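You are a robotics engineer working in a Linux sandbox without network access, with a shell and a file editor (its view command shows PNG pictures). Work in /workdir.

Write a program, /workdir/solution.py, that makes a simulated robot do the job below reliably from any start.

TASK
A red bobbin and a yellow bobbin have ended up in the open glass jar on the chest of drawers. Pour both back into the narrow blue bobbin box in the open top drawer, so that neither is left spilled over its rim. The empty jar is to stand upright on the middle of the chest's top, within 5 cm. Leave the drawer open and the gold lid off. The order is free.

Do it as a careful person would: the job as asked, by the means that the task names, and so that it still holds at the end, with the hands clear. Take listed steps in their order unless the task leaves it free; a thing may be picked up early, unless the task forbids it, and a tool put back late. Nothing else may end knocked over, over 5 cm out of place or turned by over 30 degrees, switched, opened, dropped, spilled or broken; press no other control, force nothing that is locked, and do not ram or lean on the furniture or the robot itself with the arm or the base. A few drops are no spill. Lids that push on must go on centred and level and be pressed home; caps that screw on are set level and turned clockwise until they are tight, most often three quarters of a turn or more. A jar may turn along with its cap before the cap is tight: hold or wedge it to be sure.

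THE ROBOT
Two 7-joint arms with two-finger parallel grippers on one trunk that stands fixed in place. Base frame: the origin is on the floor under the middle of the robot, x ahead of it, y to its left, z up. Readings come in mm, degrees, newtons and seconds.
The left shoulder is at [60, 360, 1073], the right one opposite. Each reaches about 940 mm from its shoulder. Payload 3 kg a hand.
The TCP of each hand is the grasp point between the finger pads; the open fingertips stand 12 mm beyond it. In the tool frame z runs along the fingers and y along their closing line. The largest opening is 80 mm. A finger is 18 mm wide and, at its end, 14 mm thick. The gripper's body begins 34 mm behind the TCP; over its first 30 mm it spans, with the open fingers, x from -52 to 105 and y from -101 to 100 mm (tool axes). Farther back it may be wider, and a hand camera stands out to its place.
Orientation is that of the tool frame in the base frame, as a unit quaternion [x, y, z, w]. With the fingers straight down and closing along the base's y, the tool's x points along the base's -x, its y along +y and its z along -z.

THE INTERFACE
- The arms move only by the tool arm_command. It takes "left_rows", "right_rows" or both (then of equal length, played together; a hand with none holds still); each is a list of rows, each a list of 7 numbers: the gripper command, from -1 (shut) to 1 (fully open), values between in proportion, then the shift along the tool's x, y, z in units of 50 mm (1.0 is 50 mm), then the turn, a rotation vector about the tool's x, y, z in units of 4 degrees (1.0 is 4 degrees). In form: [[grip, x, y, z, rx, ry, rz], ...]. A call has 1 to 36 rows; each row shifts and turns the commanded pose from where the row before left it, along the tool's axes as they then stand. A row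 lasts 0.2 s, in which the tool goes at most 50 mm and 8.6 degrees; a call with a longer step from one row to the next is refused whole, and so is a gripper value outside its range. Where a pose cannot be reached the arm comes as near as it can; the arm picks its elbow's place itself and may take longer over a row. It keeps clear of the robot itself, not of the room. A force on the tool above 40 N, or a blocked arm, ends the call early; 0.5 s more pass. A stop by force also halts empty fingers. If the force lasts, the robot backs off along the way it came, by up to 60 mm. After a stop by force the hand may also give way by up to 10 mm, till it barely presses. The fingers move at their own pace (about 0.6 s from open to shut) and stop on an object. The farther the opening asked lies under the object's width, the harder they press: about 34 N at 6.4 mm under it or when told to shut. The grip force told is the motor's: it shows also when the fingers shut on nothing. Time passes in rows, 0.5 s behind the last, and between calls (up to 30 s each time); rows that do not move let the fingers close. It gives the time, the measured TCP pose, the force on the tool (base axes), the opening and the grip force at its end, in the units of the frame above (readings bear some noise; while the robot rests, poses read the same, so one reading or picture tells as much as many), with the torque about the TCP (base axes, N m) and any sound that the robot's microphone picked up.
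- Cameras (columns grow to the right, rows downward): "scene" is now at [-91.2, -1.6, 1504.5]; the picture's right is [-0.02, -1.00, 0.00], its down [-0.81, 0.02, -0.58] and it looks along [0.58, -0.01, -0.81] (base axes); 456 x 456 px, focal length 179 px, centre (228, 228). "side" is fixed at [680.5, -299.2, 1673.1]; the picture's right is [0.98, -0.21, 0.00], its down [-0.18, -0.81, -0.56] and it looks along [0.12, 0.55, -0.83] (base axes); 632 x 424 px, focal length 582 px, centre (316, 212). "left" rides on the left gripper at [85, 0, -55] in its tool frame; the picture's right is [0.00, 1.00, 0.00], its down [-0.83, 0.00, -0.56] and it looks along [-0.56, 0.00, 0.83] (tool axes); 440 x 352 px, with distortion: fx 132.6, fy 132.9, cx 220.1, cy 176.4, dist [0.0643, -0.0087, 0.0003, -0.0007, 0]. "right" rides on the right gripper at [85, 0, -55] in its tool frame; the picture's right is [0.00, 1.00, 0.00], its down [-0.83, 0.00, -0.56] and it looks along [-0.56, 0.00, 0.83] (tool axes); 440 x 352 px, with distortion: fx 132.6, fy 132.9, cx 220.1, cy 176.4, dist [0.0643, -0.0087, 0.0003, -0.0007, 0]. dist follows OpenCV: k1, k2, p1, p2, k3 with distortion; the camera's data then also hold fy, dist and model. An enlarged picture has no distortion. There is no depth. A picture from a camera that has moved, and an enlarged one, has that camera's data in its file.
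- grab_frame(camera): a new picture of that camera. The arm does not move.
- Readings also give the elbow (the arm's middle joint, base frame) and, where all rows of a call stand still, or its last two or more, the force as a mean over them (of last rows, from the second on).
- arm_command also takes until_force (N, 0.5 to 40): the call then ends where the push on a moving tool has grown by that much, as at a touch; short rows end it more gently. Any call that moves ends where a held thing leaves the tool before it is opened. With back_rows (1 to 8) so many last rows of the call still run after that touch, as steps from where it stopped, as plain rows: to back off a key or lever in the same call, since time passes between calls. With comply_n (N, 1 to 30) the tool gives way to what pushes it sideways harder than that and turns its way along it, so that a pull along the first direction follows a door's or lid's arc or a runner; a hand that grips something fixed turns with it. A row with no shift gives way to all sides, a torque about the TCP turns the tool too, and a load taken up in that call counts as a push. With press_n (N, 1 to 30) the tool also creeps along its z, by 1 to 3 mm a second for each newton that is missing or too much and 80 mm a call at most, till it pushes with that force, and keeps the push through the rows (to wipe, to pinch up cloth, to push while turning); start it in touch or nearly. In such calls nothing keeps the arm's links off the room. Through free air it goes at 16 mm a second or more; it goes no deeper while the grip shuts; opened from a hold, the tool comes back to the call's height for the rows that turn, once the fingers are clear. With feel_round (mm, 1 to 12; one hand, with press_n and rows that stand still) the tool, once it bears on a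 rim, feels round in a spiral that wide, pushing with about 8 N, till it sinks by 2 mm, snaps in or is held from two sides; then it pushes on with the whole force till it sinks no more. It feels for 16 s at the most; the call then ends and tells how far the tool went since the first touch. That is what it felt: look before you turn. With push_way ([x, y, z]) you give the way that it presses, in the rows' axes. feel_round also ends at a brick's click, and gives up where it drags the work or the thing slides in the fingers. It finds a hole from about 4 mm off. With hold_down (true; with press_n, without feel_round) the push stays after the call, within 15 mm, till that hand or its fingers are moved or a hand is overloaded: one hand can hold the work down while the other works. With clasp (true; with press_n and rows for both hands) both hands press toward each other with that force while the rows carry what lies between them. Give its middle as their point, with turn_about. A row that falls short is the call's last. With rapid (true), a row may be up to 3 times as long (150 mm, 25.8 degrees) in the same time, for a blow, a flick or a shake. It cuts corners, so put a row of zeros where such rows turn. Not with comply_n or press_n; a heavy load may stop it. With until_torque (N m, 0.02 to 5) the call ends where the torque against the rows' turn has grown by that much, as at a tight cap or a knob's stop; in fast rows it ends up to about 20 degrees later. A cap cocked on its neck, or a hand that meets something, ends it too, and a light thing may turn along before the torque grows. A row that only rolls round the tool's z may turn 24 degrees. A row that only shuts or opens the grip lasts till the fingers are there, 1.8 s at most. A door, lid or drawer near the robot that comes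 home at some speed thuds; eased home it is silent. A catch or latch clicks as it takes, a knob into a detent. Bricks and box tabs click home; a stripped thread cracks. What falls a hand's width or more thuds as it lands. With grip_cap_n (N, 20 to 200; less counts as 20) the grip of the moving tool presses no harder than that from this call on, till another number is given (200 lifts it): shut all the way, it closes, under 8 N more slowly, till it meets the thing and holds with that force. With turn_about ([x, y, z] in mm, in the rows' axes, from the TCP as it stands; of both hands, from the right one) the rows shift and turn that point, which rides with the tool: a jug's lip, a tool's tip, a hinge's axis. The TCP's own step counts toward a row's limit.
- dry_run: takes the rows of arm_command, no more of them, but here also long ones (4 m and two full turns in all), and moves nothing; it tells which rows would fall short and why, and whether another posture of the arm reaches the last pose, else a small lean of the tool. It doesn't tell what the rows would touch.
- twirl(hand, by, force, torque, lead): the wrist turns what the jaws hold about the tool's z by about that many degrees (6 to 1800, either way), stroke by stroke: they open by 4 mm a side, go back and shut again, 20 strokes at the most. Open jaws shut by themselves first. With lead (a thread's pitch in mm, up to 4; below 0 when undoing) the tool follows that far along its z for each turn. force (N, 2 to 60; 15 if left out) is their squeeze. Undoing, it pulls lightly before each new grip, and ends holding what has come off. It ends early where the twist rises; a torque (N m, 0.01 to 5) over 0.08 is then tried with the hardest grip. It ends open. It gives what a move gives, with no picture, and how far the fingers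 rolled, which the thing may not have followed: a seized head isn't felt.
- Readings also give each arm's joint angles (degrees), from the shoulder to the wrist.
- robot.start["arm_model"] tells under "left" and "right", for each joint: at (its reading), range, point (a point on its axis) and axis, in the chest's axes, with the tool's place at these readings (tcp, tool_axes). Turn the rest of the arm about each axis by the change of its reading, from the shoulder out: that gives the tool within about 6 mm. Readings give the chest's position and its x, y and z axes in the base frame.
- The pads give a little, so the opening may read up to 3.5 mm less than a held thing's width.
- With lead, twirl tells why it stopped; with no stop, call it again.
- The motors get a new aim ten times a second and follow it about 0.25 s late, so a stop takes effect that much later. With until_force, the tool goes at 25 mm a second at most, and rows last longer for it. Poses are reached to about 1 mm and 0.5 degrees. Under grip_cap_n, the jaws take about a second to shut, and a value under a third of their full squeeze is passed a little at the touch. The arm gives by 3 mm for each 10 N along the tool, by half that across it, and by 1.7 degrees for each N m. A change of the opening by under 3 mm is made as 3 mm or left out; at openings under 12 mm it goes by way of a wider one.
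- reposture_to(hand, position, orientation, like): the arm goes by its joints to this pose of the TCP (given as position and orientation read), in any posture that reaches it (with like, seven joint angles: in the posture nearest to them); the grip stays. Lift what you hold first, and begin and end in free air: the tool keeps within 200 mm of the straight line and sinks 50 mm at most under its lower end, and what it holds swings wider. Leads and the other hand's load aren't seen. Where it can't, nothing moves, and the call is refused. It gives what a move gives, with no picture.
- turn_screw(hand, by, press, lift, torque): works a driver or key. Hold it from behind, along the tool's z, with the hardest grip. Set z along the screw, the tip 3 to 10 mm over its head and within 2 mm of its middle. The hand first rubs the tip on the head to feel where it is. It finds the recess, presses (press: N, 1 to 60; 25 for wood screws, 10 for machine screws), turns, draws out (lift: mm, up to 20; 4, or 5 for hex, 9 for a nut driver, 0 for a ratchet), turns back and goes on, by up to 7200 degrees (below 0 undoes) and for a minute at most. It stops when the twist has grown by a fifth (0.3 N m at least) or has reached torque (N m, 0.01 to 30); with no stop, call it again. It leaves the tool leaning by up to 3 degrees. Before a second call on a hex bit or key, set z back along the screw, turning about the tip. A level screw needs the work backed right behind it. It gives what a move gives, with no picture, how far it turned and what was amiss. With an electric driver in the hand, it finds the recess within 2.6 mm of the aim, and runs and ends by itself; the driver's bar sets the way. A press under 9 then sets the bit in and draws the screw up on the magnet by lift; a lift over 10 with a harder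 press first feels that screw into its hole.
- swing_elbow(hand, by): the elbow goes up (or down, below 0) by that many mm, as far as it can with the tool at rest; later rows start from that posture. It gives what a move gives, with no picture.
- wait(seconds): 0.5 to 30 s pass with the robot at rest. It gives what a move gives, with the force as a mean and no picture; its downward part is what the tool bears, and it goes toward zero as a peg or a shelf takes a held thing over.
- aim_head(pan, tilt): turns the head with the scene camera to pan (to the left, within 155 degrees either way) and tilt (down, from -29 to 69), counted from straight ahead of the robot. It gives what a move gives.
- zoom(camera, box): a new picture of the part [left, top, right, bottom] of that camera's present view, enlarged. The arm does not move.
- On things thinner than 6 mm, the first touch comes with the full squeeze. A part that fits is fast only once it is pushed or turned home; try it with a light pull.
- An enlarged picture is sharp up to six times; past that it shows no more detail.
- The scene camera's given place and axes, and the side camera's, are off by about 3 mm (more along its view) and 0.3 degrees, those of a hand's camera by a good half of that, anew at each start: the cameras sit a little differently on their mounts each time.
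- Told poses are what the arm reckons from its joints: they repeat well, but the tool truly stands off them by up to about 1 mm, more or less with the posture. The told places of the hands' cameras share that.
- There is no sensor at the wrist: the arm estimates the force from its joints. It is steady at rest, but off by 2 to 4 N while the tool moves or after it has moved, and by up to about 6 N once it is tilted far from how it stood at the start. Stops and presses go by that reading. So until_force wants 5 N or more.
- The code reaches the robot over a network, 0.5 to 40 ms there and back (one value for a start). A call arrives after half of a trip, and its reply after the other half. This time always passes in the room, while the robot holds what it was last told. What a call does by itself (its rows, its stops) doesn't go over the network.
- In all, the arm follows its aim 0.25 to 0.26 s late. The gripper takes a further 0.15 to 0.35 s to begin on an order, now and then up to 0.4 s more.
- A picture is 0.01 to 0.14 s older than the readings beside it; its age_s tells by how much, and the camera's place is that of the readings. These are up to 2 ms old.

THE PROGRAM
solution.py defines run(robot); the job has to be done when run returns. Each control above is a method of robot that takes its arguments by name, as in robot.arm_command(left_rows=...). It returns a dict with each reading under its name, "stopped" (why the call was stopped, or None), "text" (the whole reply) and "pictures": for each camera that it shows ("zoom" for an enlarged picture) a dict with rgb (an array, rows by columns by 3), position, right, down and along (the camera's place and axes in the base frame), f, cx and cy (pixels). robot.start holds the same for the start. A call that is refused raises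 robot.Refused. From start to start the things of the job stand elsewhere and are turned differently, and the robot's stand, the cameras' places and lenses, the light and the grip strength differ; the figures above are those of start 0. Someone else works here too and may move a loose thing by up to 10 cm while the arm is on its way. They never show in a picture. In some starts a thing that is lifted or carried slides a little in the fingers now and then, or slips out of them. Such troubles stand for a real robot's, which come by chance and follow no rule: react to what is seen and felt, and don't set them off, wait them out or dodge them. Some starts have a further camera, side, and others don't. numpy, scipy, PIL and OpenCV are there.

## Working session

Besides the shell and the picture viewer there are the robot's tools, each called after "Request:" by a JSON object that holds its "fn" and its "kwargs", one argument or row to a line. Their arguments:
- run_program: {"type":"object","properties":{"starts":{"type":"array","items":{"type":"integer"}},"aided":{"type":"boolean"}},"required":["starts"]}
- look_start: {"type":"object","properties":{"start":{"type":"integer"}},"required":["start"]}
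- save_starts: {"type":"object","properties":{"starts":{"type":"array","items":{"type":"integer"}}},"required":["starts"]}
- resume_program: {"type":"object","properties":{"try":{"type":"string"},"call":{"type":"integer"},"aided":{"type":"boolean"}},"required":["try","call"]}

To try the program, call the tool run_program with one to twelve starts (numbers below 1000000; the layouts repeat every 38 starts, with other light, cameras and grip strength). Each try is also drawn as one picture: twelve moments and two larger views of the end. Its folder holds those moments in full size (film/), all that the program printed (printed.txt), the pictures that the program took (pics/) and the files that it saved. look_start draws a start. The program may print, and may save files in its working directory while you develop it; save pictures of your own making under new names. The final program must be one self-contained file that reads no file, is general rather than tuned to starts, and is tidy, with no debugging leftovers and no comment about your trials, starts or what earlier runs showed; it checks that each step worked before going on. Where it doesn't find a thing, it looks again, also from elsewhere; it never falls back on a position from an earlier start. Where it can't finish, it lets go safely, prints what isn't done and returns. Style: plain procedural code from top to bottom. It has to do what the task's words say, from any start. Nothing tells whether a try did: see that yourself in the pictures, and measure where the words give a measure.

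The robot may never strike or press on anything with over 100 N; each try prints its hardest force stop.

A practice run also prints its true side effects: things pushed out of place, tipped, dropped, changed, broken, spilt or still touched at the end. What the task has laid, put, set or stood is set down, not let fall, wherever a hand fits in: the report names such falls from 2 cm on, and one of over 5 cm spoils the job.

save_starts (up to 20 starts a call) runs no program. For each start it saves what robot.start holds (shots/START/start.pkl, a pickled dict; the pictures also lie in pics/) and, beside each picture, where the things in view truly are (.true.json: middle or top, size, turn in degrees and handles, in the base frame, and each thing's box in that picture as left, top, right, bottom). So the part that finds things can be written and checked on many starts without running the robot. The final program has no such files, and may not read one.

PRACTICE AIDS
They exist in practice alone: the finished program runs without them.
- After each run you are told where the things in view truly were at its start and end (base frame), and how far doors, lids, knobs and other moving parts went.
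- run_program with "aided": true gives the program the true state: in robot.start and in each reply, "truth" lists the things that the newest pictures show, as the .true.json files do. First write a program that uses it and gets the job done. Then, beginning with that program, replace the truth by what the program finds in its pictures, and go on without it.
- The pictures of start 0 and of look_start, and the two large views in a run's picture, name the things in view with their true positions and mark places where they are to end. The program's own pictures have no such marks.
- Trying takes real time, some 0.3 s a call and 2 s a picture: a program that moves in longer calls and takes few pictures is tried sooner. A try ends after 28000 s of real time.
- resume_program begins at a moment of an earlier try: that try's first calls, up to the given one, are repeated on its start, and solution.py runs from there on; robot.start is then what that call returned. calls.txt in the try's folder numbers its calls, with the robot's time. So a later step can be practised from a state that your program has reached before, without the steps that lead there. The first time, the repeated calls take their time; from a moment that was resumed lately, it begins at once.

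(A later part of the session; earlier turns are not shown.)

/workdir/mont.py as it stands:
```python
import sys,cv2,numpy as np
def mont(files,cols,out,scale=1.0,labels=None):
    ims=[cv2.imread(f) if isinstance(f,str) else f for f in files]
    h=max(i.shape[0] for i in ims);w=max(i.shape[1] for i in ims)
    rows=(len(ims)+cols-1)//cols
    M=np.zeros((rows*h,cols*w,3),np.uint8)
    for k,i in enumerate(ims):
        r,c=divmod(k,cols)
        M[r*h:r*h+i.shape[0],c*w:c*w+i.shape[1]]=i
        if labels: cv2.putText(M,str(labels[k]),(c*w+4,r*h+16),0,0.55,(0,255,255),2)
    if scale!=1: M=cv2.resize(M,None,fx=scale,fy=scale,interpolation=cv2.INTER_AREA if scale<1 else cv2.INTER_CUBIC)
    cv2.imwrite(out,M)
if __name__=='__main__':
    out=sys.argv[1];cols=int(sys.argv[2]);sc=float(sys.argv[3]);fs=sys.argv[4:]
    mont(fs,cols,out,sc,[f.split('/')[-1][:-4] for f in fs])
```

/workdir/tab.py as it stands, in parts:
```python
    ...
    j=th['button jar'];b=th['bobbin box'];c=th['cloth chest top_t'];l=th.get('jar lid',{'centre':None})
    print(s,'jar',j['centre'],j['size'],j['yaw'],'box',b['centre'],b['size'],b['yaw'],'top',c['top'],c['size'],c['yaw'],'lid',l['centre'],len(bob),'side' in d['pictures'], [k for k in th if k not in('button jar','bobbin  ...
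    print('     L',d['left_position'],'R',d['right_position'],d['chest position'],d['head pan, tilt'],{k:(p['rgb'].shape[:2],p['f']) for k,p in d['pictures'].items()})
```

View /workdir/v/side.png

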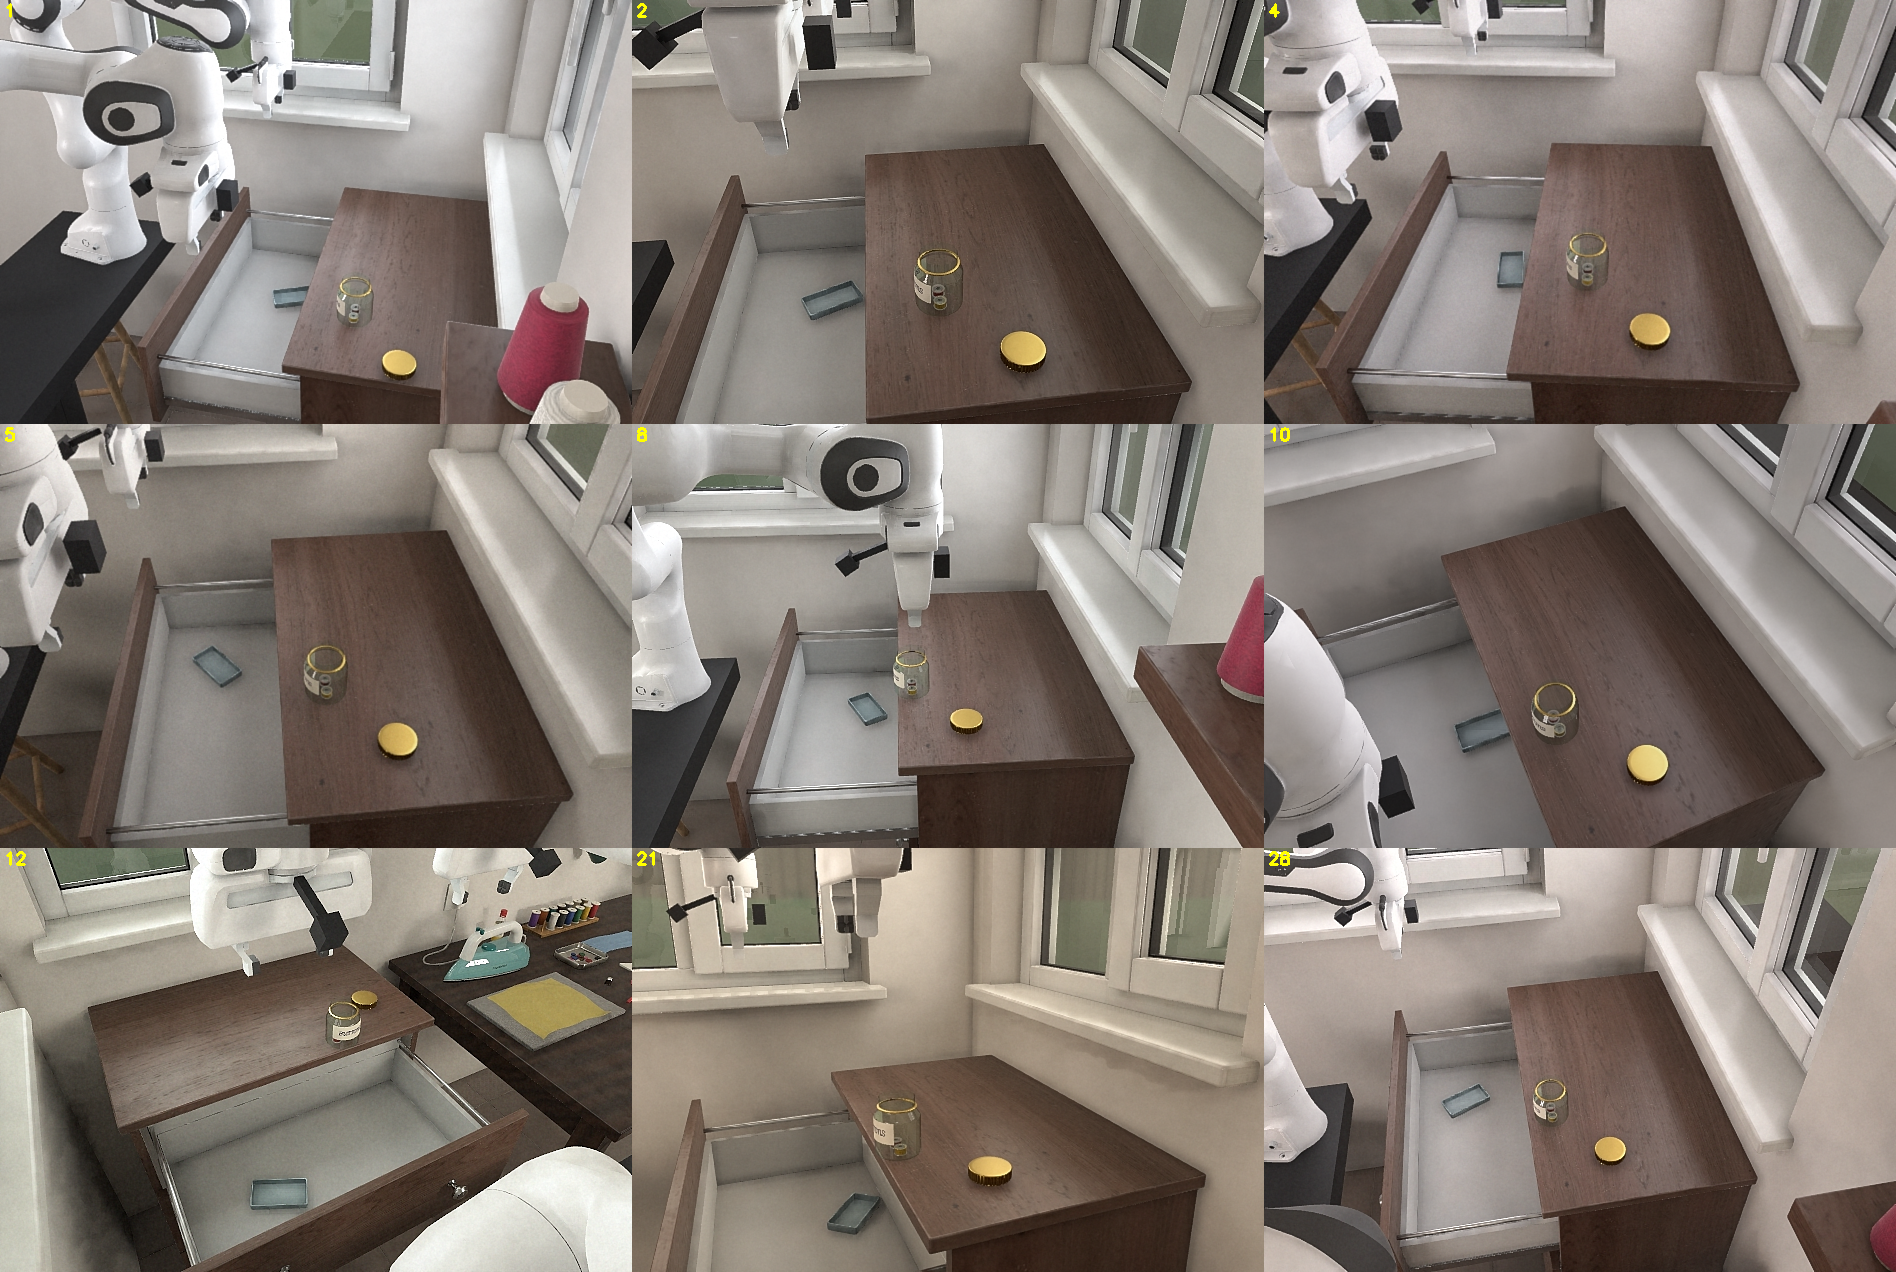

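View /workdir/v/left.png

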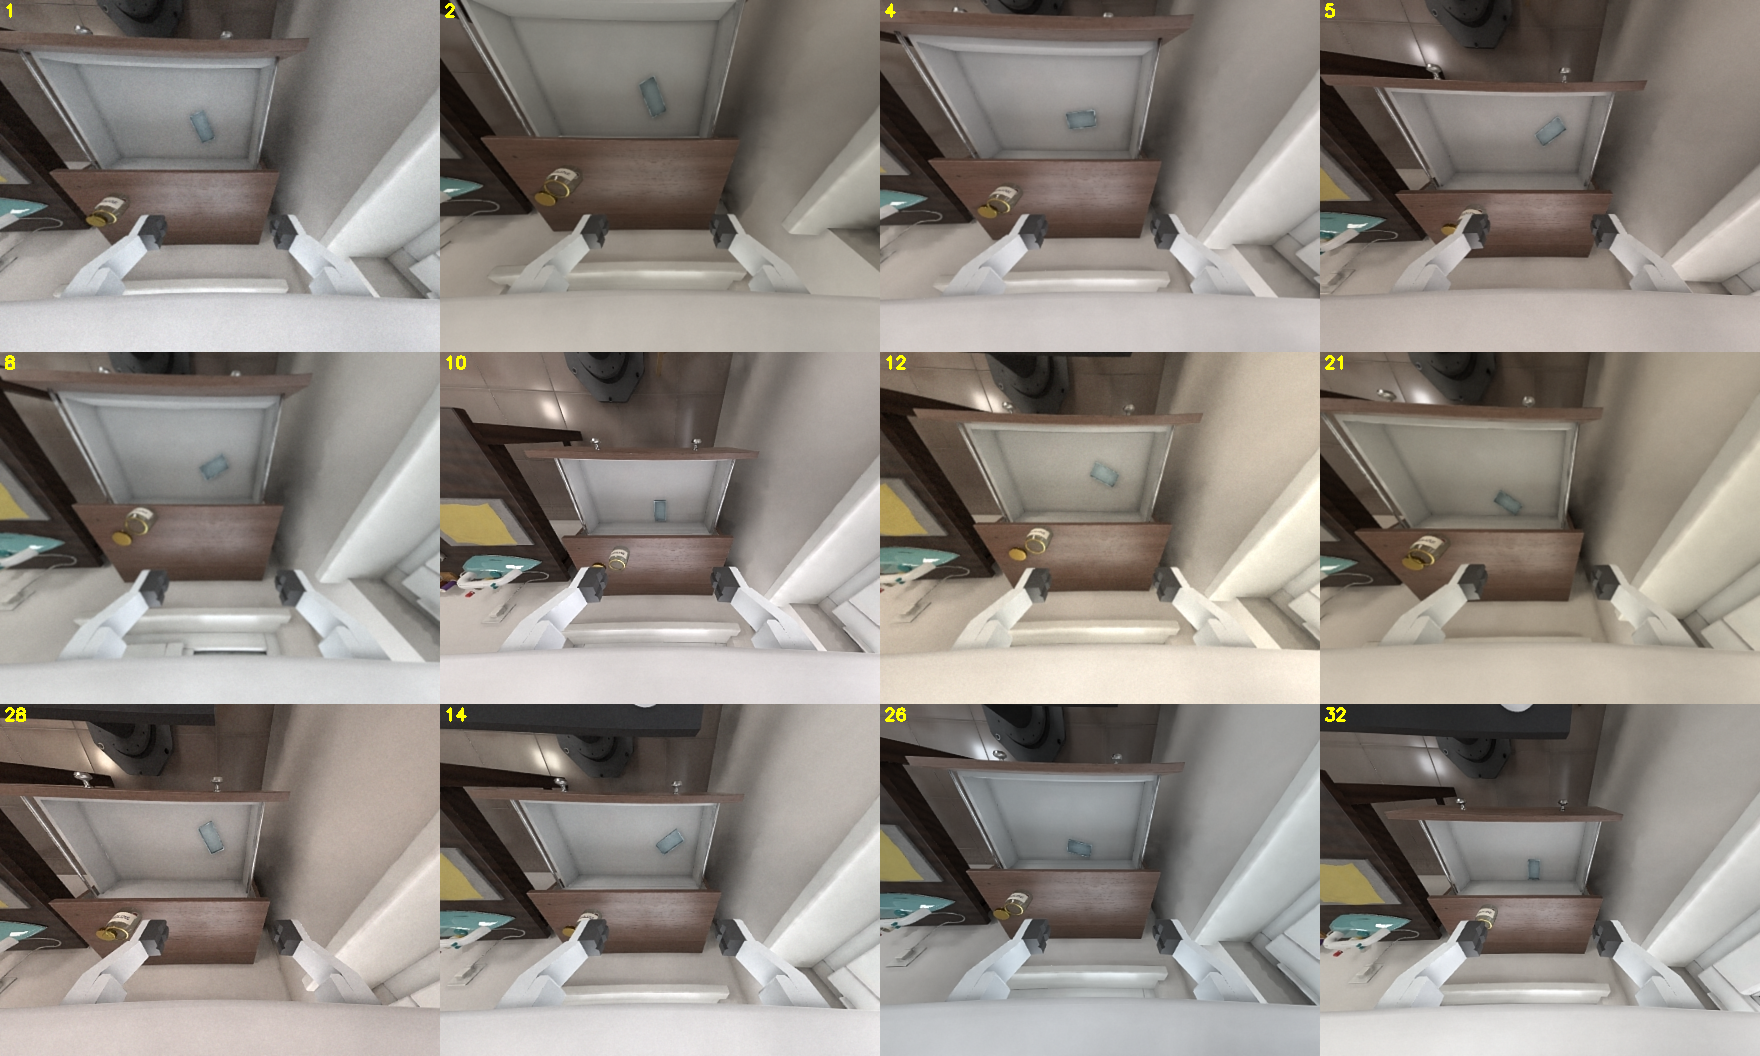

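View /workdir/v/scene.png

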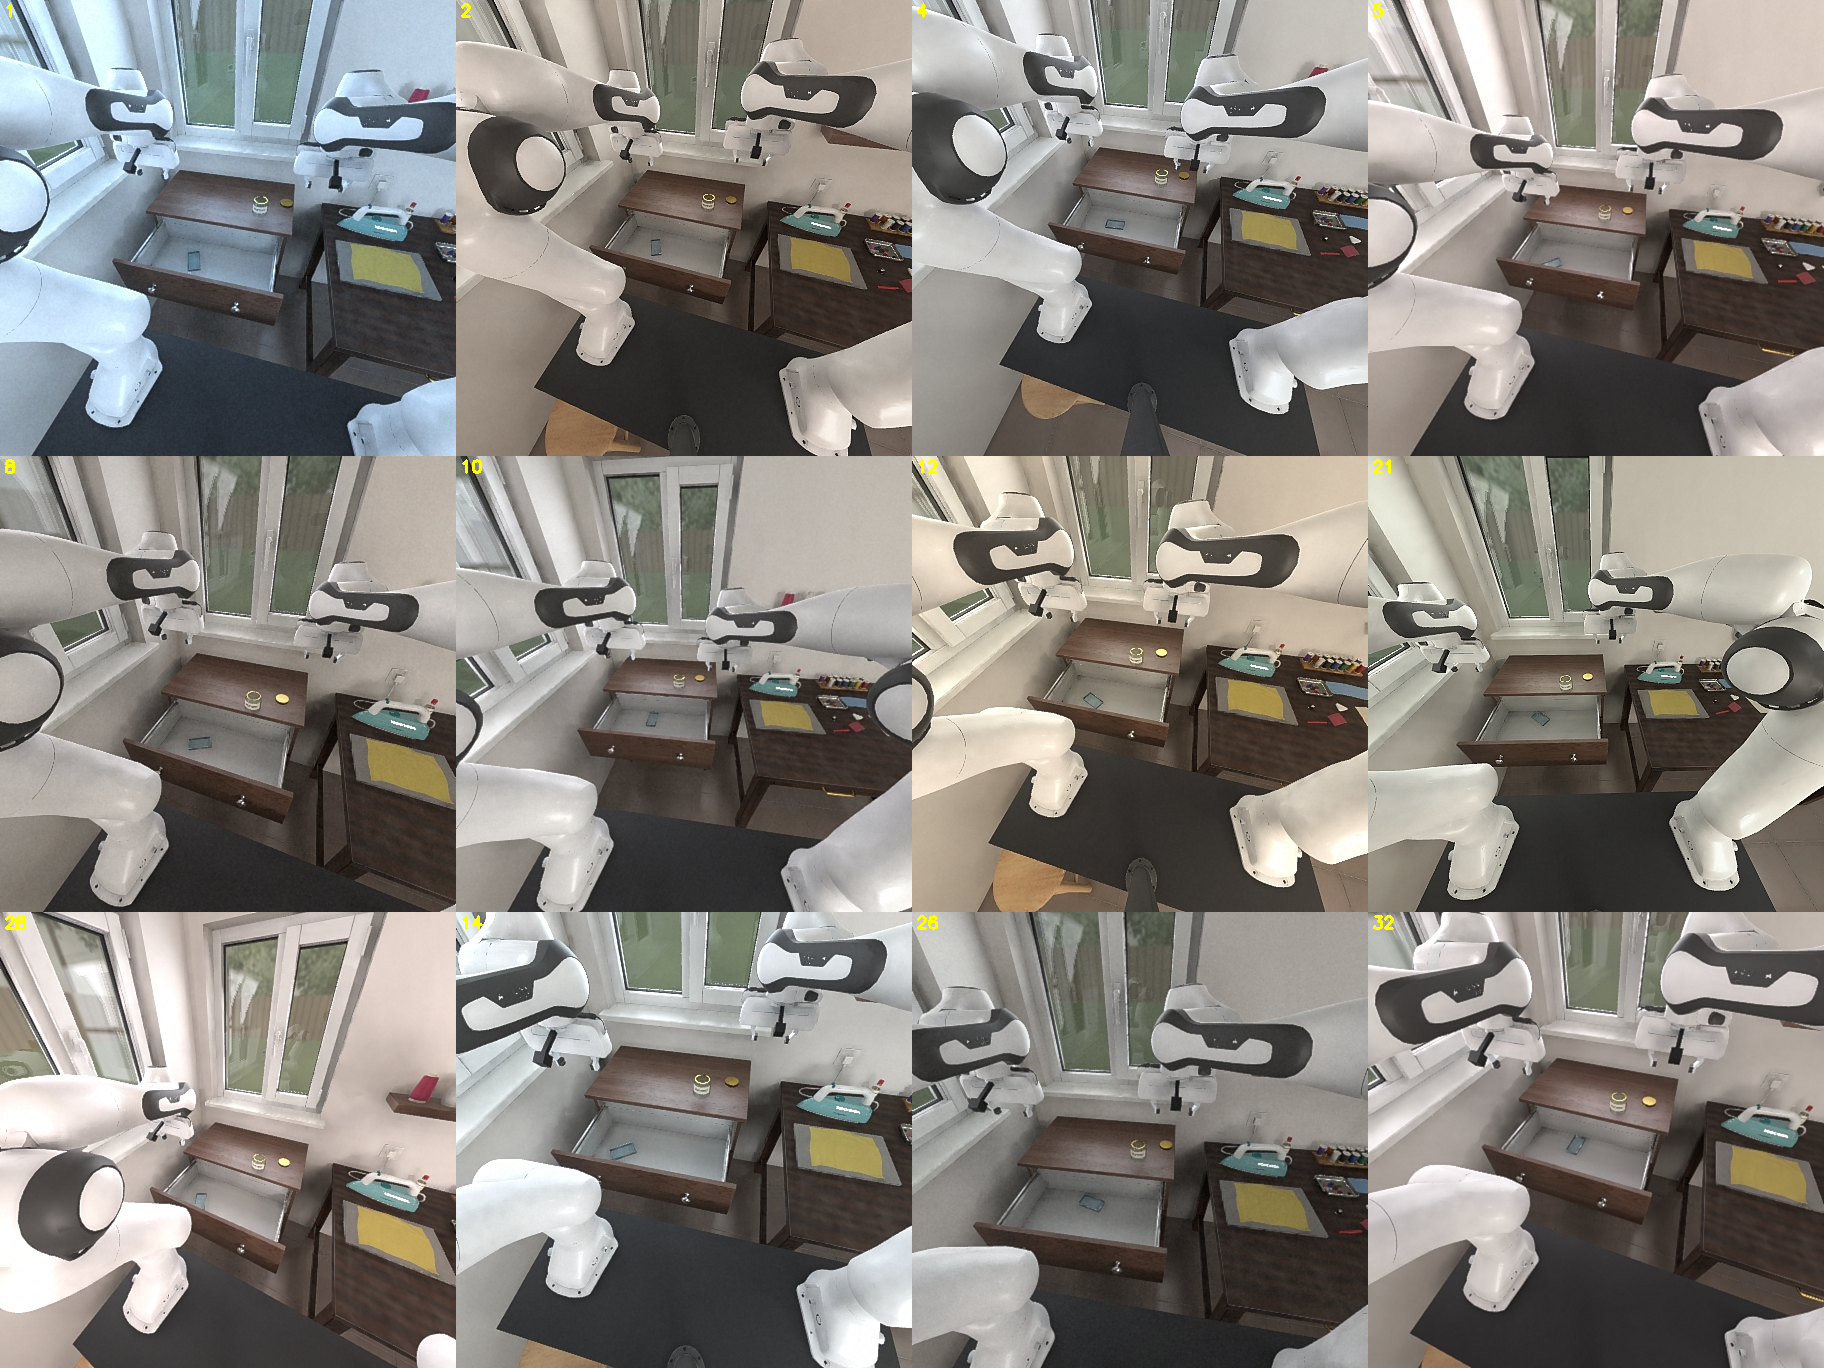

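```bash
cd /workdir; cat > solution.py <<'E'
import numpy as np, os, sys, time
from scipy.spatial.transform import Rotation as Rot
def pose(r,h):
    return np.array(r[h+'_position'],float),Rot.from_quat(r[h+'_orientation']).as_matrix()
def rows_to(p,R,p1,R1,g,step=40,turn=7):
    rv=Rot.from_matrix(R.T@R1).as_rotvec()
    n=int(max(1,np.ceil(np.linalg.norm(p1-p)/step),np.ceil(np.degrees(np.linalg.norm(rv))/turn)))
    rows=[];Rc=R
    for i in range(n):
        rows.append([g,*(Rc.T@(p1-p)/n/50),*(np.degrees(rv)/n/4)])
        Rc=Rc@Rot.from_rotvec(rv/n).as_matrix()
    return [[float(v) for v in r] for r in rows]
def proj(c,P):
    d=np.array(P)-c['position']
    return c['cx']+c['f']*(d@c['right'])/(d@c['along']),c['cy']+c['f']*(d@c['down'])/(d@c['along'])
def run(robot):
    print(os.getcwd(),os.listdir('.'),sys.version,[a for a in dir(robot) if not a.startswith('_')])
    r=robot.start
    print(r.get('truth'))
    def zoom(cam,c,P,w):
        u,v=proj(c,P)
        z=robot.zoom(camera=cam,box=[int(u-w),int(v-w),int(u+w),int(v+w)])
        print({k:(x if k!='rgb' else x.shape) for k,x in z['pictures']['zoom'].items()})
        return z
    z=zoom('side',r['pictures']['side'],[700,108,896],50)
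    print(z['text'],z.keys())
    zoom('side',r['pictures']['side'],[568,292,643],50)
    zoom('scene',r['pictures']['scene'],[700,108,896],35)
    zoom('scene',r['pictures']['scene'],[445,396,1220],50)
    p,R=pose(r,'right')
    r=robot.arm_command(right_rows=rows_to(p,R,np.array([400,-400,1200.]),R,1))
    print(r['text'],r['pictures'].keys())
    p,R=pose(r,'left')
    R1=np.array([[0,0,1],[0,-1,0],[1,0,0.]]).T
    rows=rows_to(p,R,np.array([560,108,930.]),Rot.from_euler('z',0,degrees=True).as_matrix()@R1,1)
    print(len(rows))
    d=robot.dry_run(left_rows=rows)
    print(d)
    try:
        r=robot.reposture_to(hand='left',position=[560,200,1000],orientation=list(Rot.from_matrix(R1).as_quat()))
        print(r['text'])
    except robot.Refused as e: print('refused',e); return
    p,R=pose(r,'left')
    r=robot.arm_command(left_rows=rows_to(p,R,np.array([580,108,920.]),R1,1))
    print(r['text'],r['pictures'].keys())
    r=robot.grab_frame(camera='left')
    zoom('left',r['pictures']['left'],[700,108,896],50)
    r=robot.grab_frame(camera='side')
    zoom('side',r['pictures']['side'],[520,108,920],120)
    r=robot.grab_frame(camera='scene')
E
```

```text
(no output)
```

Request:
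{"fn": "run_program", "kwargs": {
  "starts": [0],
  "aided": true
}}

```text
start 0: the program ran to its end; ended at 9 s after 13 calls; force stops 0; side effects: none; picture: runs/003_start0/film.png
truly, at the start (base frame, mm): button jar middle [700.0, 108.0, 896.0], turned -90.0 degrees; bobbin box top [568.0, 292.0, 638.0], turned 93.0 degrees; cloth chest top top [798.0, 270.0, 850.0], turned -90.0 degrees; thread bobbin middle [700.0, 121.0, 860.0], turned -90.0 degrees; bobbin box middle [568.0, 292.0, 643.0], turned 93.0 degrees; thread bobbin middle [700.0, 95.0, 860.0], turned -90.0 degrees; jar lid middle [800.0, -12.0, 857.0], turned -90.0 degrees
truly, at the end (base frame, mm): button jar middle [700.0, 108.0, 896.0], turned -90.0 degrees; bobbin box top [568.0, 292.0, 638.0], turned 93.0 degrees; cloth chest top top [798.0, 270.0, 850.0], turned -90.0 degrees; thread bobbin middle [700.0, 121.0, 860.0], turned -90.0 degrees; bobbin box middle [568.0, 292.0, 643.0], turned 93.0 degrees; thread bobbin middle [700.0, 95.0, 860.0], turned -90.0 degrees; jar lid middle [800.0, -12.0, 857.0], turned -90.0 degrees; top cloth chest drawer middle [423.0, 270.0, 684.0], slid to 310.0 (shut 0.0, open 313.0)
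truly, parts that move: top cloth chest drawer slides from 0 (shut) to 313 (open) mm: 310 at the start, 310 to 310 on the way, 310 at the end
[688.0, 408.0], 'yaw': -90.0}, {'name': 'thread bobbin', 'centre': [700.0, 121.0, 860.0], 'size': [20.0, 20.0, 12.0], 'yaw': -90.0, 'tilt': 0, 'foot_top_z': [854.0, 865.0]}, {'name': 'bobbin box', 'centre': [568.0, 292.0, 643.0], 'size': [115.0, 62.0, 16.0], 'yaw': 93.0, 'tilt': 0, 'foot_top_z': [635.0, 651.0]}, {'name': 'thread bobbin', 'centre': [700.0, 95.0, 860.0], 'size': [20.0, 20.0, 12.0], 'yaw': -90.0, 'tilt': 0, 'foot_top_z': [854.0, 865.0]}], 'pictures': {}}
time: 7.3
left_position: [559.8, 200.5, 1000.2]
left_orientation: [0.706, 0.001, 0.708, 0.0]
left_force: [2.2, -1.9, 4.8]
left_torque: [0.23, 0.3, 0.34]
left_opening: 80.0
left_finger_force: 0.1
left_joint angles: [-61.5, -54.2, 93.8, 147.9, -146.8, 38.5, 32.3]
left_elbow: [7.9, 93.2, 1252.9]
right_position: [400.0, -398.8, 1199.7]
right_orientation: [0.0, 1.0, 0.0, 0.0]
right_force: [0.1, -0.5, 0.2]
right_torque: [0.07, -0.01, -0.06]
right_opening: 80.0
right_finger_force: 0.1
right_joint angles: [9.5, -40.4, -11.6, 135.9, -7.5, 83.9, 1.5]
right_elbow: [-78.9, -400.2, 1366.0]
chest position: [0.0, 0.2, 1072.8]
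chest axes: [[1.0, 0.0, 0.0], [0.0, 1.0, 0.0], [0.0, 0.0, 1.0]]
head pan, tilt: [-1.3, 54.3]
time: 8.8
left_position: [579.8, 107.1, 918.7]
left_orientation: [0.707, -0.001, 0.707, 0.002]
left_force: [0.6, -0.8, 3.1]
left_torque: [0.13, 0.22, 0.06]
left_opening: 80.0
left_finger_force: 0.0
left_joint angles: [-70.0, -62.3, 109.7, 133.7, -127.5, 35.8, 24.1]
left_elbow: [33.0, 58.1, 1194.9]
right_position: [400.0, -398.9, 1199.7]
right_orientation: [0.0, 1.0, 0.0, 0.0]
right_force: [0.2, -0.7, 0.1]
right_torque: [-0.07, -0.03, 0.03]
right_opening: 80.0
right_finger_force: 0.1
right_joint angles: [9.5, -40.4, -11.6, 136.0, -7.6, 83.9, 1.5]
right_elbow: [-78.9, -400.2, 1366.0]
left joints allow a turn about the tool's z of: [270.0, -120.0]
chest position: [0.0, 0.2, 1072.8]
chest axes: [[1.0, 0.0, 0.0], [0.0, 1.0, 0.0], [0.0, 0.0, 1.0]]
head pan, tilt: [-1.3, 54.3] dict_keys([])
{'position': array([ 524.9,  107.3, 1004.9]), 'right': array([-0.0032, -1.    ,  0.0018]), 'down': array([-5.634e-01,  4.000e-04, -8.262e-01]), 'along': array([ 0.8262, -0.0037, -0.5634]), 'f': 470.3, 'cx': 223.5, 'cy': 197.4, 'age_s': 0.042, 'rgb': (351, 440, 3)}
{'position': array([ 680.5, -299.2, 1673.1]), 'right': array([ 0.977 , -0.2134,  0.    ]), 'down': array([-0.1766, -0.8088, -0.5609]), 'along': array([ 0.1197,  0.548 , -0.8279]), 'f': 1029.0, 'cx': 558.3, 'cy': 61.8, 'age_s': 0.07, 'rgb': (424, 632, 3)}
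```

```bash
cd /workdir; ls -R runs/003_start0; cat runs/003_start0/calls.txt; cut -c1-900 runs/003_start0/printed.txt | head -90
```

```text
runs/003_start0:
calls.txt
film
film.png
pics
printed.txt
solution.py

runs/003_start0/film:
00_0s.png
01_0s.png
02_7s.png
03_7s.png
04_7s.png
05_7s.png
06_9s.png
07_9s.png
08_9s.png
09_9s.png
10_9s.png
11_9s.png

runs/003_start0/pics:
000_left.json
000_left.png
000_right.json
000_right.png
000_scene.json
000_scene.png
000_side.json
000_side.png
001_zoom.json
001_zoom.png
002_zoom.json
002_zoom.png
003_zoom.json
003_zoom.png
004_zoom.json
004_zoom.png
010_left.json
010_left.png
011_zoom.json
011_zoom.png
012_side.json
012_side.png
013_zoom.json
013_zoom.png
014_scene.json
014_scene.png
1 0.1 s zoom
2 0.1 s zoom
3 0.1 s zoom
4 0.2 s zoom
5 3.1 s arm_command
6 3.1 s dry_run
7 7.3 s reposture_to
8 8.8 s arm_command
9 8.8 s grab_frame
10 8.9 s zoom
11 8.9 s grab_frame
12 8.9 s zoom
13 9.0 s grab_frame
/workdir/runs/003_start0 ['.link', 'solution.py', 'printed.txt', 'pics'] 3.13.15 (main, Aug  5 2026, 12:25:43) [GCC 15.3.0] ['Refused', 'start']
[{'name': 'button jar', 'centre': [700.0, 108.0, 896.0], 'size': [72.0, 72.0, 93.0], 'yaw': -90.0, 'tilt': 0, 'foot_top_z': [850.0, 943.0]}, {'name': 'bobbin box', 'top': [568.0, 292.0, 638.0], 'size': [106.0, 54.0], 'yaw': 93.0}, {'name': 'cloth chest top', 'top': [798.0, 270.0, 850.0], 'size': [688.0, 408.0], 'yaw': -90.0}, {'name': 'thread bobbin', 'centre': [700.0, 121.0, 860.0], 'size': [20.0, 20.0, 12.0], 'yaw': -90.0, 'tilt': 0, 'foot_top_z': [854.0, 865.0]}, {'name': 'bobbin box', 'centre': [568.0, 292.0, 643.0], 'size': [115.0, 62.0, 16.0], 'yaw': 93.0, 'tilt': 0, 'foot_top_z': [635.0, 651.0]}, {'name': 'thread bobbin', 'centre': [700.0, 95.0, 860.0], 'size': [20.0, 20.0, 12.0], 'yaw':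 -90.0, 'tilt': 0, 'foot_top_z': [854.0, 865.0]}, {'name': 'jar lid', 'centre': [800.0, -12.0, 857.0], 'size': [61.0, 61.0, 15.0], 'yaw': -90.0, 'tilt': 0, 'foot_top_z': [850.0, 865.0]}]
{'position': array([ 680.5, -299.2, 1673.1]), 'right': array([ 0.977 , -0.2134,  0.    ]), 'down': array([-0.1766, -0.8088, -0.5609]), 'along': array([ 0.1197,  0.548 , -0.8279]), 'f': 2469.7, 'cx': 511.0, 'cy': -80.6, 'age_s': 0.081, 'rgb': (424, 632, 3)}
4.24 times; it has an f, cx and cy of its own dict_keys(['stopped', 'text', '4.24 times; it has an f, cx and cy of its own', 'truth', 'pictures'])
{'position': array([ 680.5, -299.2, 1673.1]), 'right': array([ 0.977 , -0.2134,  0.    ]), 'down': array([-0.1766, -0.8088, -0.5609]), 'along': array([ 0.1197,  0.548 , -0.8279]), 'f': 2469.7, 'cx': 820.6, 'cy': -38.2, 'age_s': 0.065, 'rgb': (424, 632, 3)}
{'position': array([ -91.2,   -1.6, 1504.5]), 'right': array([-0.0226, -0.9997,  0.    ]), 'down': array([-0.8115,  0.0183, -0.584 ]), 'along': array([ 0.5838, -0.0132, -0.8118]), 'f': 1166.6, 'cx': 384.3, 'cy': 579.8, 'age_s': 0.028, 'rgb': (456, 456, 3)}
{'position': array([ -91.2,   -1.6, 1504.5]), 'right': array([-0.0226, -0.9997,  0.    ]), 'down': array([-0.8115,  0.0183, -0.584 ]), 'along': array([ 0.5838, -0.0132, -0.8118]), 'f': 816.6, 'cx': 852.7, 'cy': 624.7, 'age_s': 0.034, 'rgb': (456, 456, 3)}
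time: 3.1
left_position: [444.7, 396.2, 1161.8]
left_orientation: [0.0, 1.0, 0.0, 0.0]
left_force: [0.0, -0.4, 0.0]
left_torque: [0.09, -0.06, 0.02]
left_opening: 80.0
left_finger_force: 0.1
left_joint angles: [-2.2, -31.4, -2.6, 135.9, -1.4, 75.4, -4.1]
left_elbow: [-34.0, 359.8, 1385.9]
right_position: [400.1, -398.8, 1199.7]
right_orientation: [0.0, 1.0, 0.0, 0.0]
right_force: [-0.2, -0.6, 0.1]
right_torque: [0.05, -0.12, -0.1]
right_opening: 80.0
right_finger_force: 0.0
right_joint angles: [9.6, -40.4, -11.6, 135.9, -7.5, 83.9, 1.5]
right_elbow: [-78.0, -399.9, 1365.9]
right joints allow a turn about the tool's z of: [190.0, -270.0]
chest position: [-0.1, 0.2, 1072.8]
chest axes: [[1.0, 0.0, 0.0001], [0.0, 1.0, 0.0], [-0.0001, 0.0, 1.0]]
head pan, tilt: [-1.3, 54.3] dict_keys([])
26
{'stopped': None, 'text': 'left hand would fall short: row 20, 21, 22, 23, 24, 25, 26 (row 20: joint 5 at its end (1 is at the shoulder); short by 8.0 mm and 3.0 degrees; another posture of the arm reaches the last pose)', 'left hand would fall short': 'row 20, 21, 22, 23, 24, 25, 26 (row 20: joint 5 at its end (1 is at the shoulder); short by 8.0 mm and 3.0 degrees; another posture of the arm reaches the last pose)', 'truth': [{'name': 'button jar', 'centre': [700.0, 108.0, 896.0], 'size': [72.0, 72.0, 93.0], 'yaw': -90.0, 'tilt': 0, 'foot_top_z': [850.0, 943.0]}, {'name': 'bobbin box', 'top': [568.0, 292.0, 638.0], 'size': [106.0, 54.0], 'yaw': 93.0}, {'name': 'cloth chest top', 'top': [798.0, 270.0, 850.0], 'size': [688.0, 408.0], 'yaw': -90.0}, {'name': 'thread bobbin', 'centre': [700.0, 121.0, 860.0], 'size': [20.0, 20.0, 12.0], 'yaw': -90.0, 'tilt': 0, 'foot_top_z': [854.0, 865.0]}
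time: 7.3
left_position: [559.8, 200.5, 1000.2]
left_orientation: [0.706, 0.001, 0.708, 0.0]
left_force: [2.2, -1.9, 4.8]
left_torque: [0.23, 0.3, 0.34]
left_opening: 80.0
left_finger_force: 0.1
left_joint angles: [-61.5, -54.2, 93.8, 147.9, -146.8, 38.5, 32.3]
left_elbow: [7.9, 93.2, 1252.9]
right_position: [400.0, -398.8, 1199.7]
right_orientation: [0.0, 1.0, 0.0, 0.0]
right_force: [0.1, -0.5, 0.2]
right_torque: [0.07, -0.01, -0.06]
right_opening: 80.0
right_finger_force: 0.1
right_joint angles: [9.5, -40.4, -11.6, 135.9, -7.5, 83.9, 1.5]
right_elbow: [-78.9, -400.2, 1366.0]
chest position: [0.0, 0.2, 1072.8]
chest axes: [[1.0, 0.0, 0.0], [0.0, 1.0, 0.0], [0.0, 0.0, 1.0]]
head pan, tilt: [-1.3, 54.3]
time: 8.8
left_position: [579.8, 107.1, 918.7]
left_orientation: [0.707, -0.001, 0.707, 0.002]
left_force: [0.6, -0.8, 3.1]
left_torque: [0.13, 0.22, 0.06]
left_opening: 80.0
left_finger_force: 0.0
left_joint angles: [-70.0, -62.3, 109.7, 133.7, -127.5, 35.8, 24.1]
left_elbow: [33.0, 58.1, 1194.9]
right_position: [400.0, -398.9, 1199.7]
right_orientation: [0.0, 1.0, 0.0, 0.0]
right_force: [0.2, -0.7, 0.1]
right_torque: [-0.07, -0.03, 0.03]
right_opening: 80.0
right_finger_force: 0.1
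right_joint angles: [9.5, -40.4, -11.6, 136.0, -7.6, 83.9, 1.5]
right_elbow: [-78.9, -400.2, 1366.0]
left joints allow a turn about the tool's z of: [270.0, -120.0]
chest position: [0.0, 0.2, 1072.8]
chest axes: [[1.0, 0.0, 0.0], [0.0, 1.0, 0.0], [0.0, 0.0, 1.0]]
head pan, tilt: [-1.3, 54.3] dict_keys([])
{'position': array([ 524.9,  107.3, 1004.9]), 'right': array([-0.0032, -1.    ,  0.0018]), 'down': array([-5.634e-01,  4.000e-04, -8.262e-01]), 'along': array([ 0.8262, -0.0037, -0.5634]), 'f': 470.3, 'cx': 223.5, 'cy': 197.4, 'age_s': 0.042, 'rgb': (351, 440, 3)}
{'position': array([ 680.5, -299.2, 1673.1]), 'right': array([ 0.977 , -0.2134,  0.    ]), 'down': array([-0.1766, -0.8088, -0.5609]), 'along': array([ 0.1197,  0.548 , -0.8279]), 'f': 1029.0, 'cx': 558.3, 'cy': 61.8, 'age_s': 0.07, 'rgb': (424, 632, 3)}
```

View /workdir/runs/003_start0/film.png

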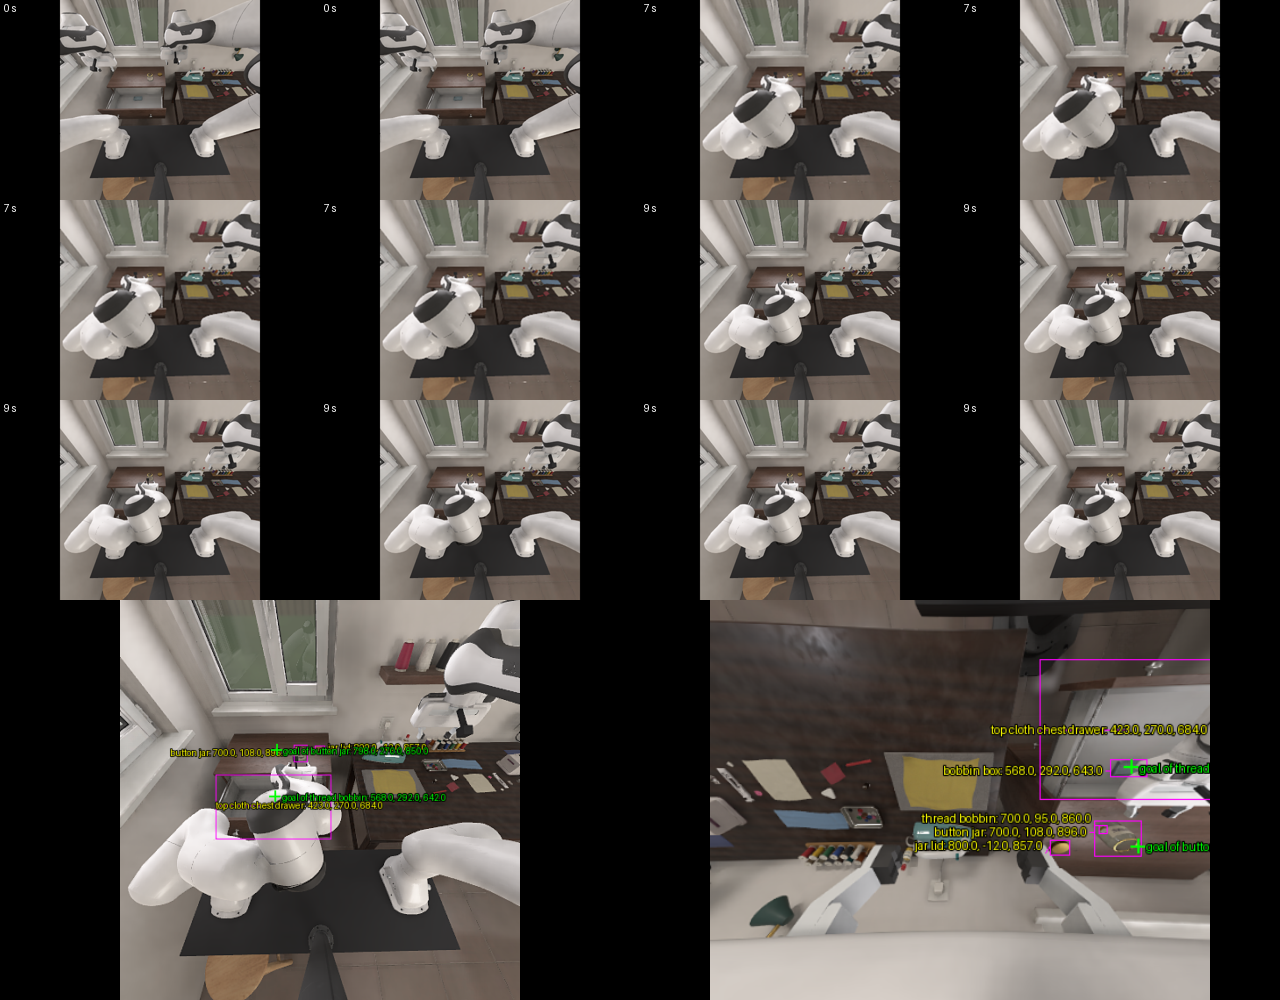

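```bash
cd /workdir; P=runs/003_start0/pics; python3 mont.py v/a.png 3 1 $P/001_zoom.png $P/002_zoom.png $P/003_zoom.png $P/004_zoom.png $P/010_left.png $P/011_zoom.png $P/012_side.png $P/013_zoom.png $P/014_scene.png
```

```text
(no output)
```

View /workdir/v/a.png

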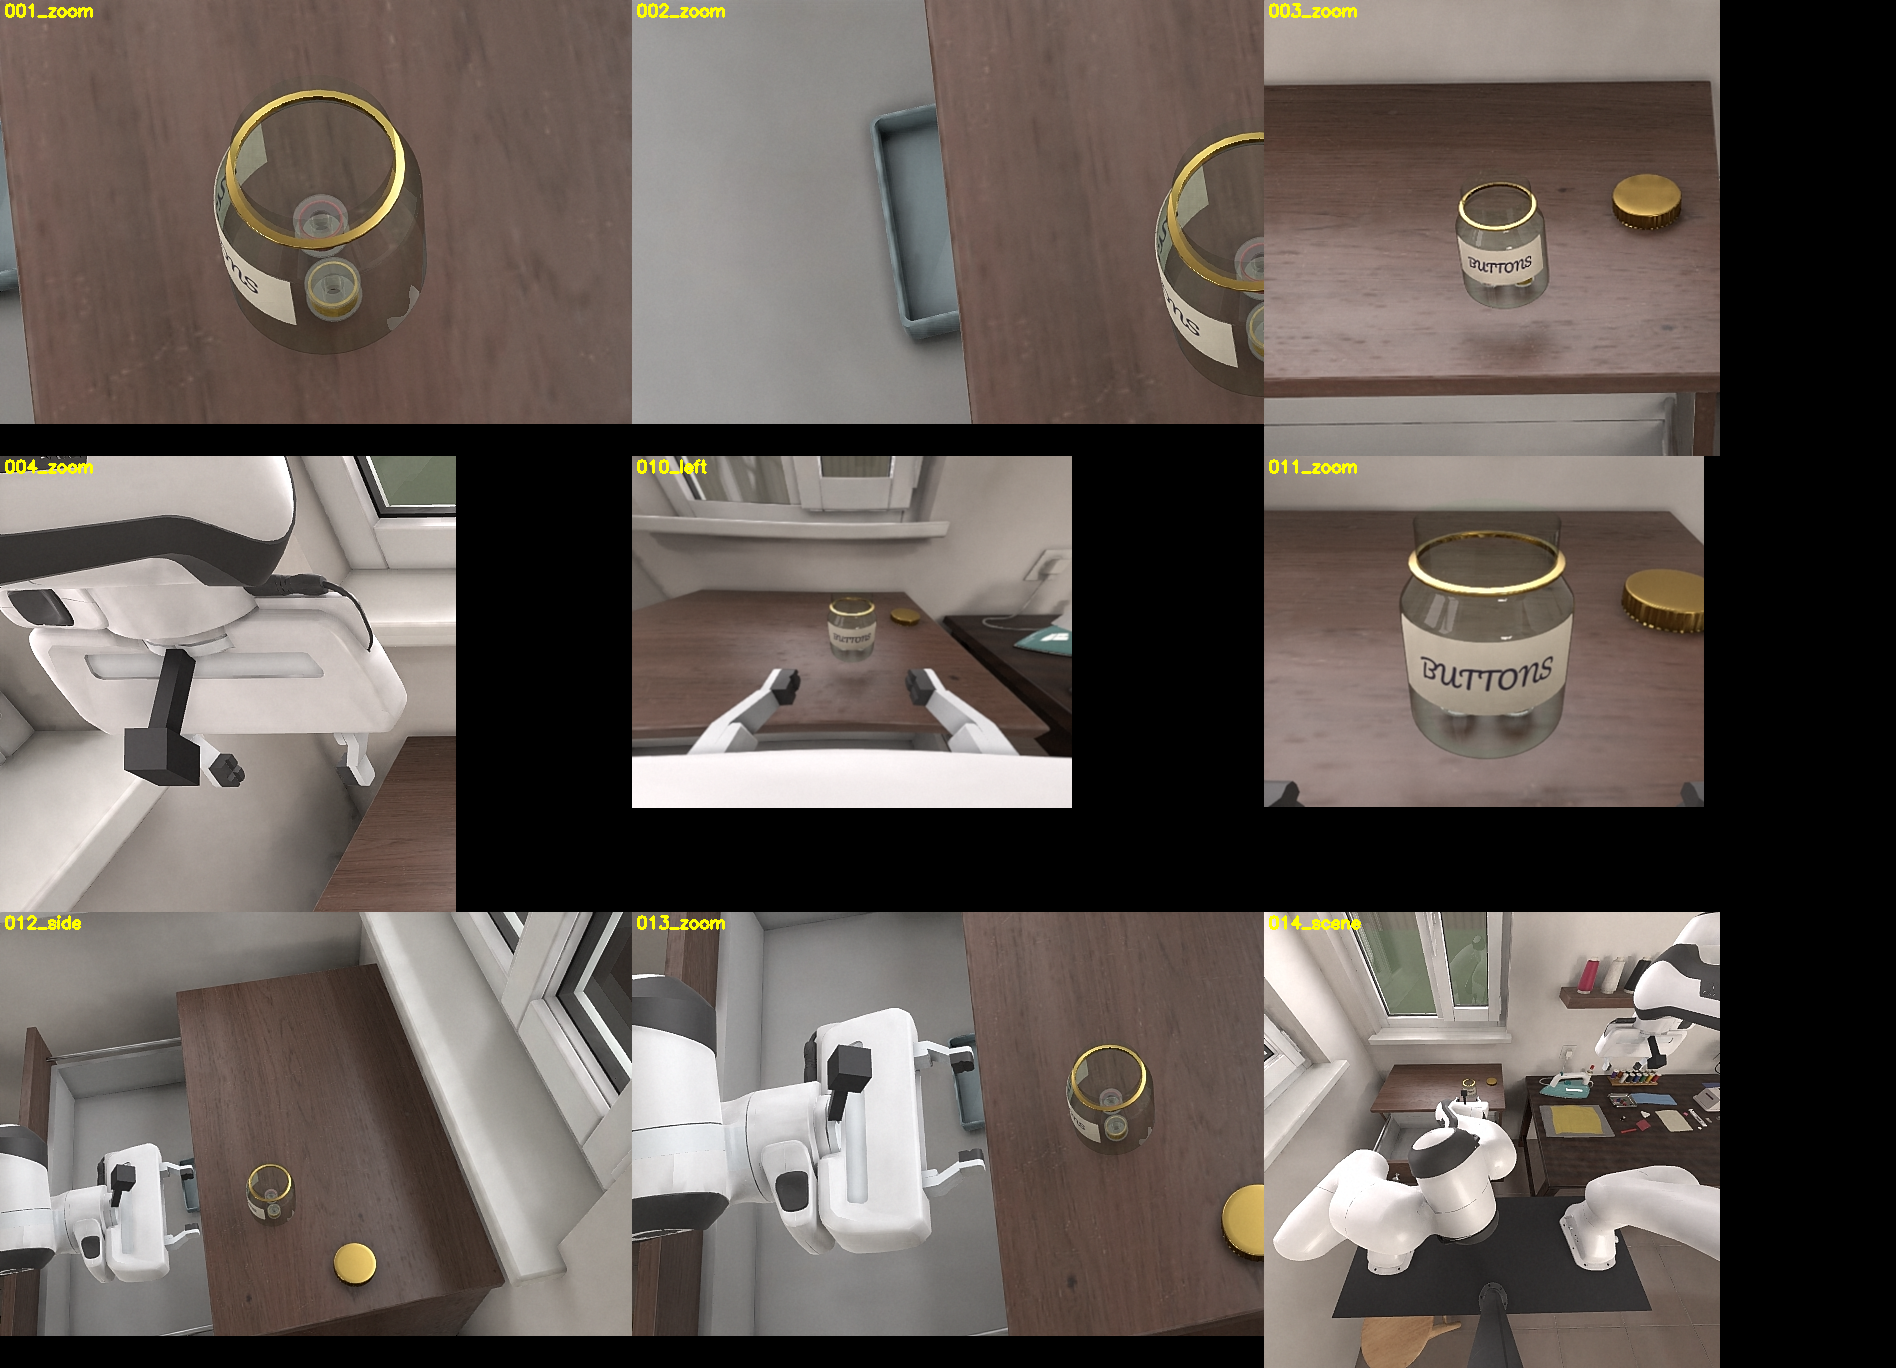

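```bash
cd /workdir; cat > dev.py <<'E'
import json,cv2,numpy as np,pickle,glob
def load(f):
    f=f[:-4] if f.endswith('.png') else f
    c=json.load(open(f+'.json'))
    for k in ('position','right','down','along','dist'):
        if k in c: c[k]=np.array(c[k],float)
    c['rgb']=cv2.imread(f+'.png')[:,:,::-1].copy()
    return c
def proj(c,P):
    d=np.asarray(P,float)-c['position']
    z=d@c['along'];x=d@c['right']/z;y=d@c['down']/z
    if 'dist' in c:
        k1,k2,p1,p2,k3=c['dist'];r2=x*x+y*y;s=1+k1*r2+k2*r2*r2+k3*r2**3
        x,y=x*s+2*p1*x*y+p2*(r2+2*x*x),y*s+p1*(r2+2*y*y)+2*p2*x*y
    return np.stack([c['cx']+c['f']*x,c['cy']+c.get('fy',c['f'])*y],-1)
def ray(c,uv):
    uv=np.asarray(uv,float).reshape(-1,2)
    K=np.array([[c['f'],0,c['cx']],[0,c.get('fy',c['f']),c['cy']],[0,0,1]])
    n=cv2.undistortPoints(uv[:,None],K,c.get('dist')).reshape(-1,2)
    return n[:,:1]*c['right']+n[:,1:]*c['down']+c['along']
def hit(c,uv,val,ax=2):
    d=ray(c,uv);t=(val-c['position'][ax])/d[:,ax]
    return c['position']+d*t[:,None]
def big(c,s):
    return cv2.resize(c['rgb'][:,:,::-1],None,fx=s,fy=s,interpolation=cv2.INTER_CUBIC)
def line(im,c,P,s,col=(0,255,0),closed=False):
    uv=proj(c,P)*s
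    cv2.polylines(im,[np.round((uv-0.5)*16).astype(np.int32)],closed,col,1,cv2.LINE_AA,4)
def circ(cx,cy,z,r,n=72):
    a=np.linspace(0,2*np.pi,n)
    return np.stack([cx+r*np.cos(a),cy+r*np.sin(a),np.full(n,z)],1)
def truth(s):
    th={}
    for f in glob.glob(f'shots/{s}/pics/*.true.json'):
        for x in json.load(open(f))['things']:
            th[x['name']+('_t' if 'top' in x else '')]=x
    return th
E
python3 -c "
from dev import *
from mont import mont
L=[]
for n in ('011','001'):
    c=load(f'runs/003_start0/pics/{n}_zoom');s=3
    im=big(c,s); im=np.clip((im/255.)**0.7*255,0,255).astype(np.uint8)
    for z,r,col in [(850,36,(0,255,0)),(915,36,(0,255,0)),(929,30,(0,0,255)),(943,27.5,(255,0,0))]:
        line(im,c,circ(700,108,z,r),s,col)
    L.append(im[:1150,300:1150] if n=='011' else im[100:1250,550:1400])
mont(L,2,'v/a.png')
"
```

```text
(no output)
```

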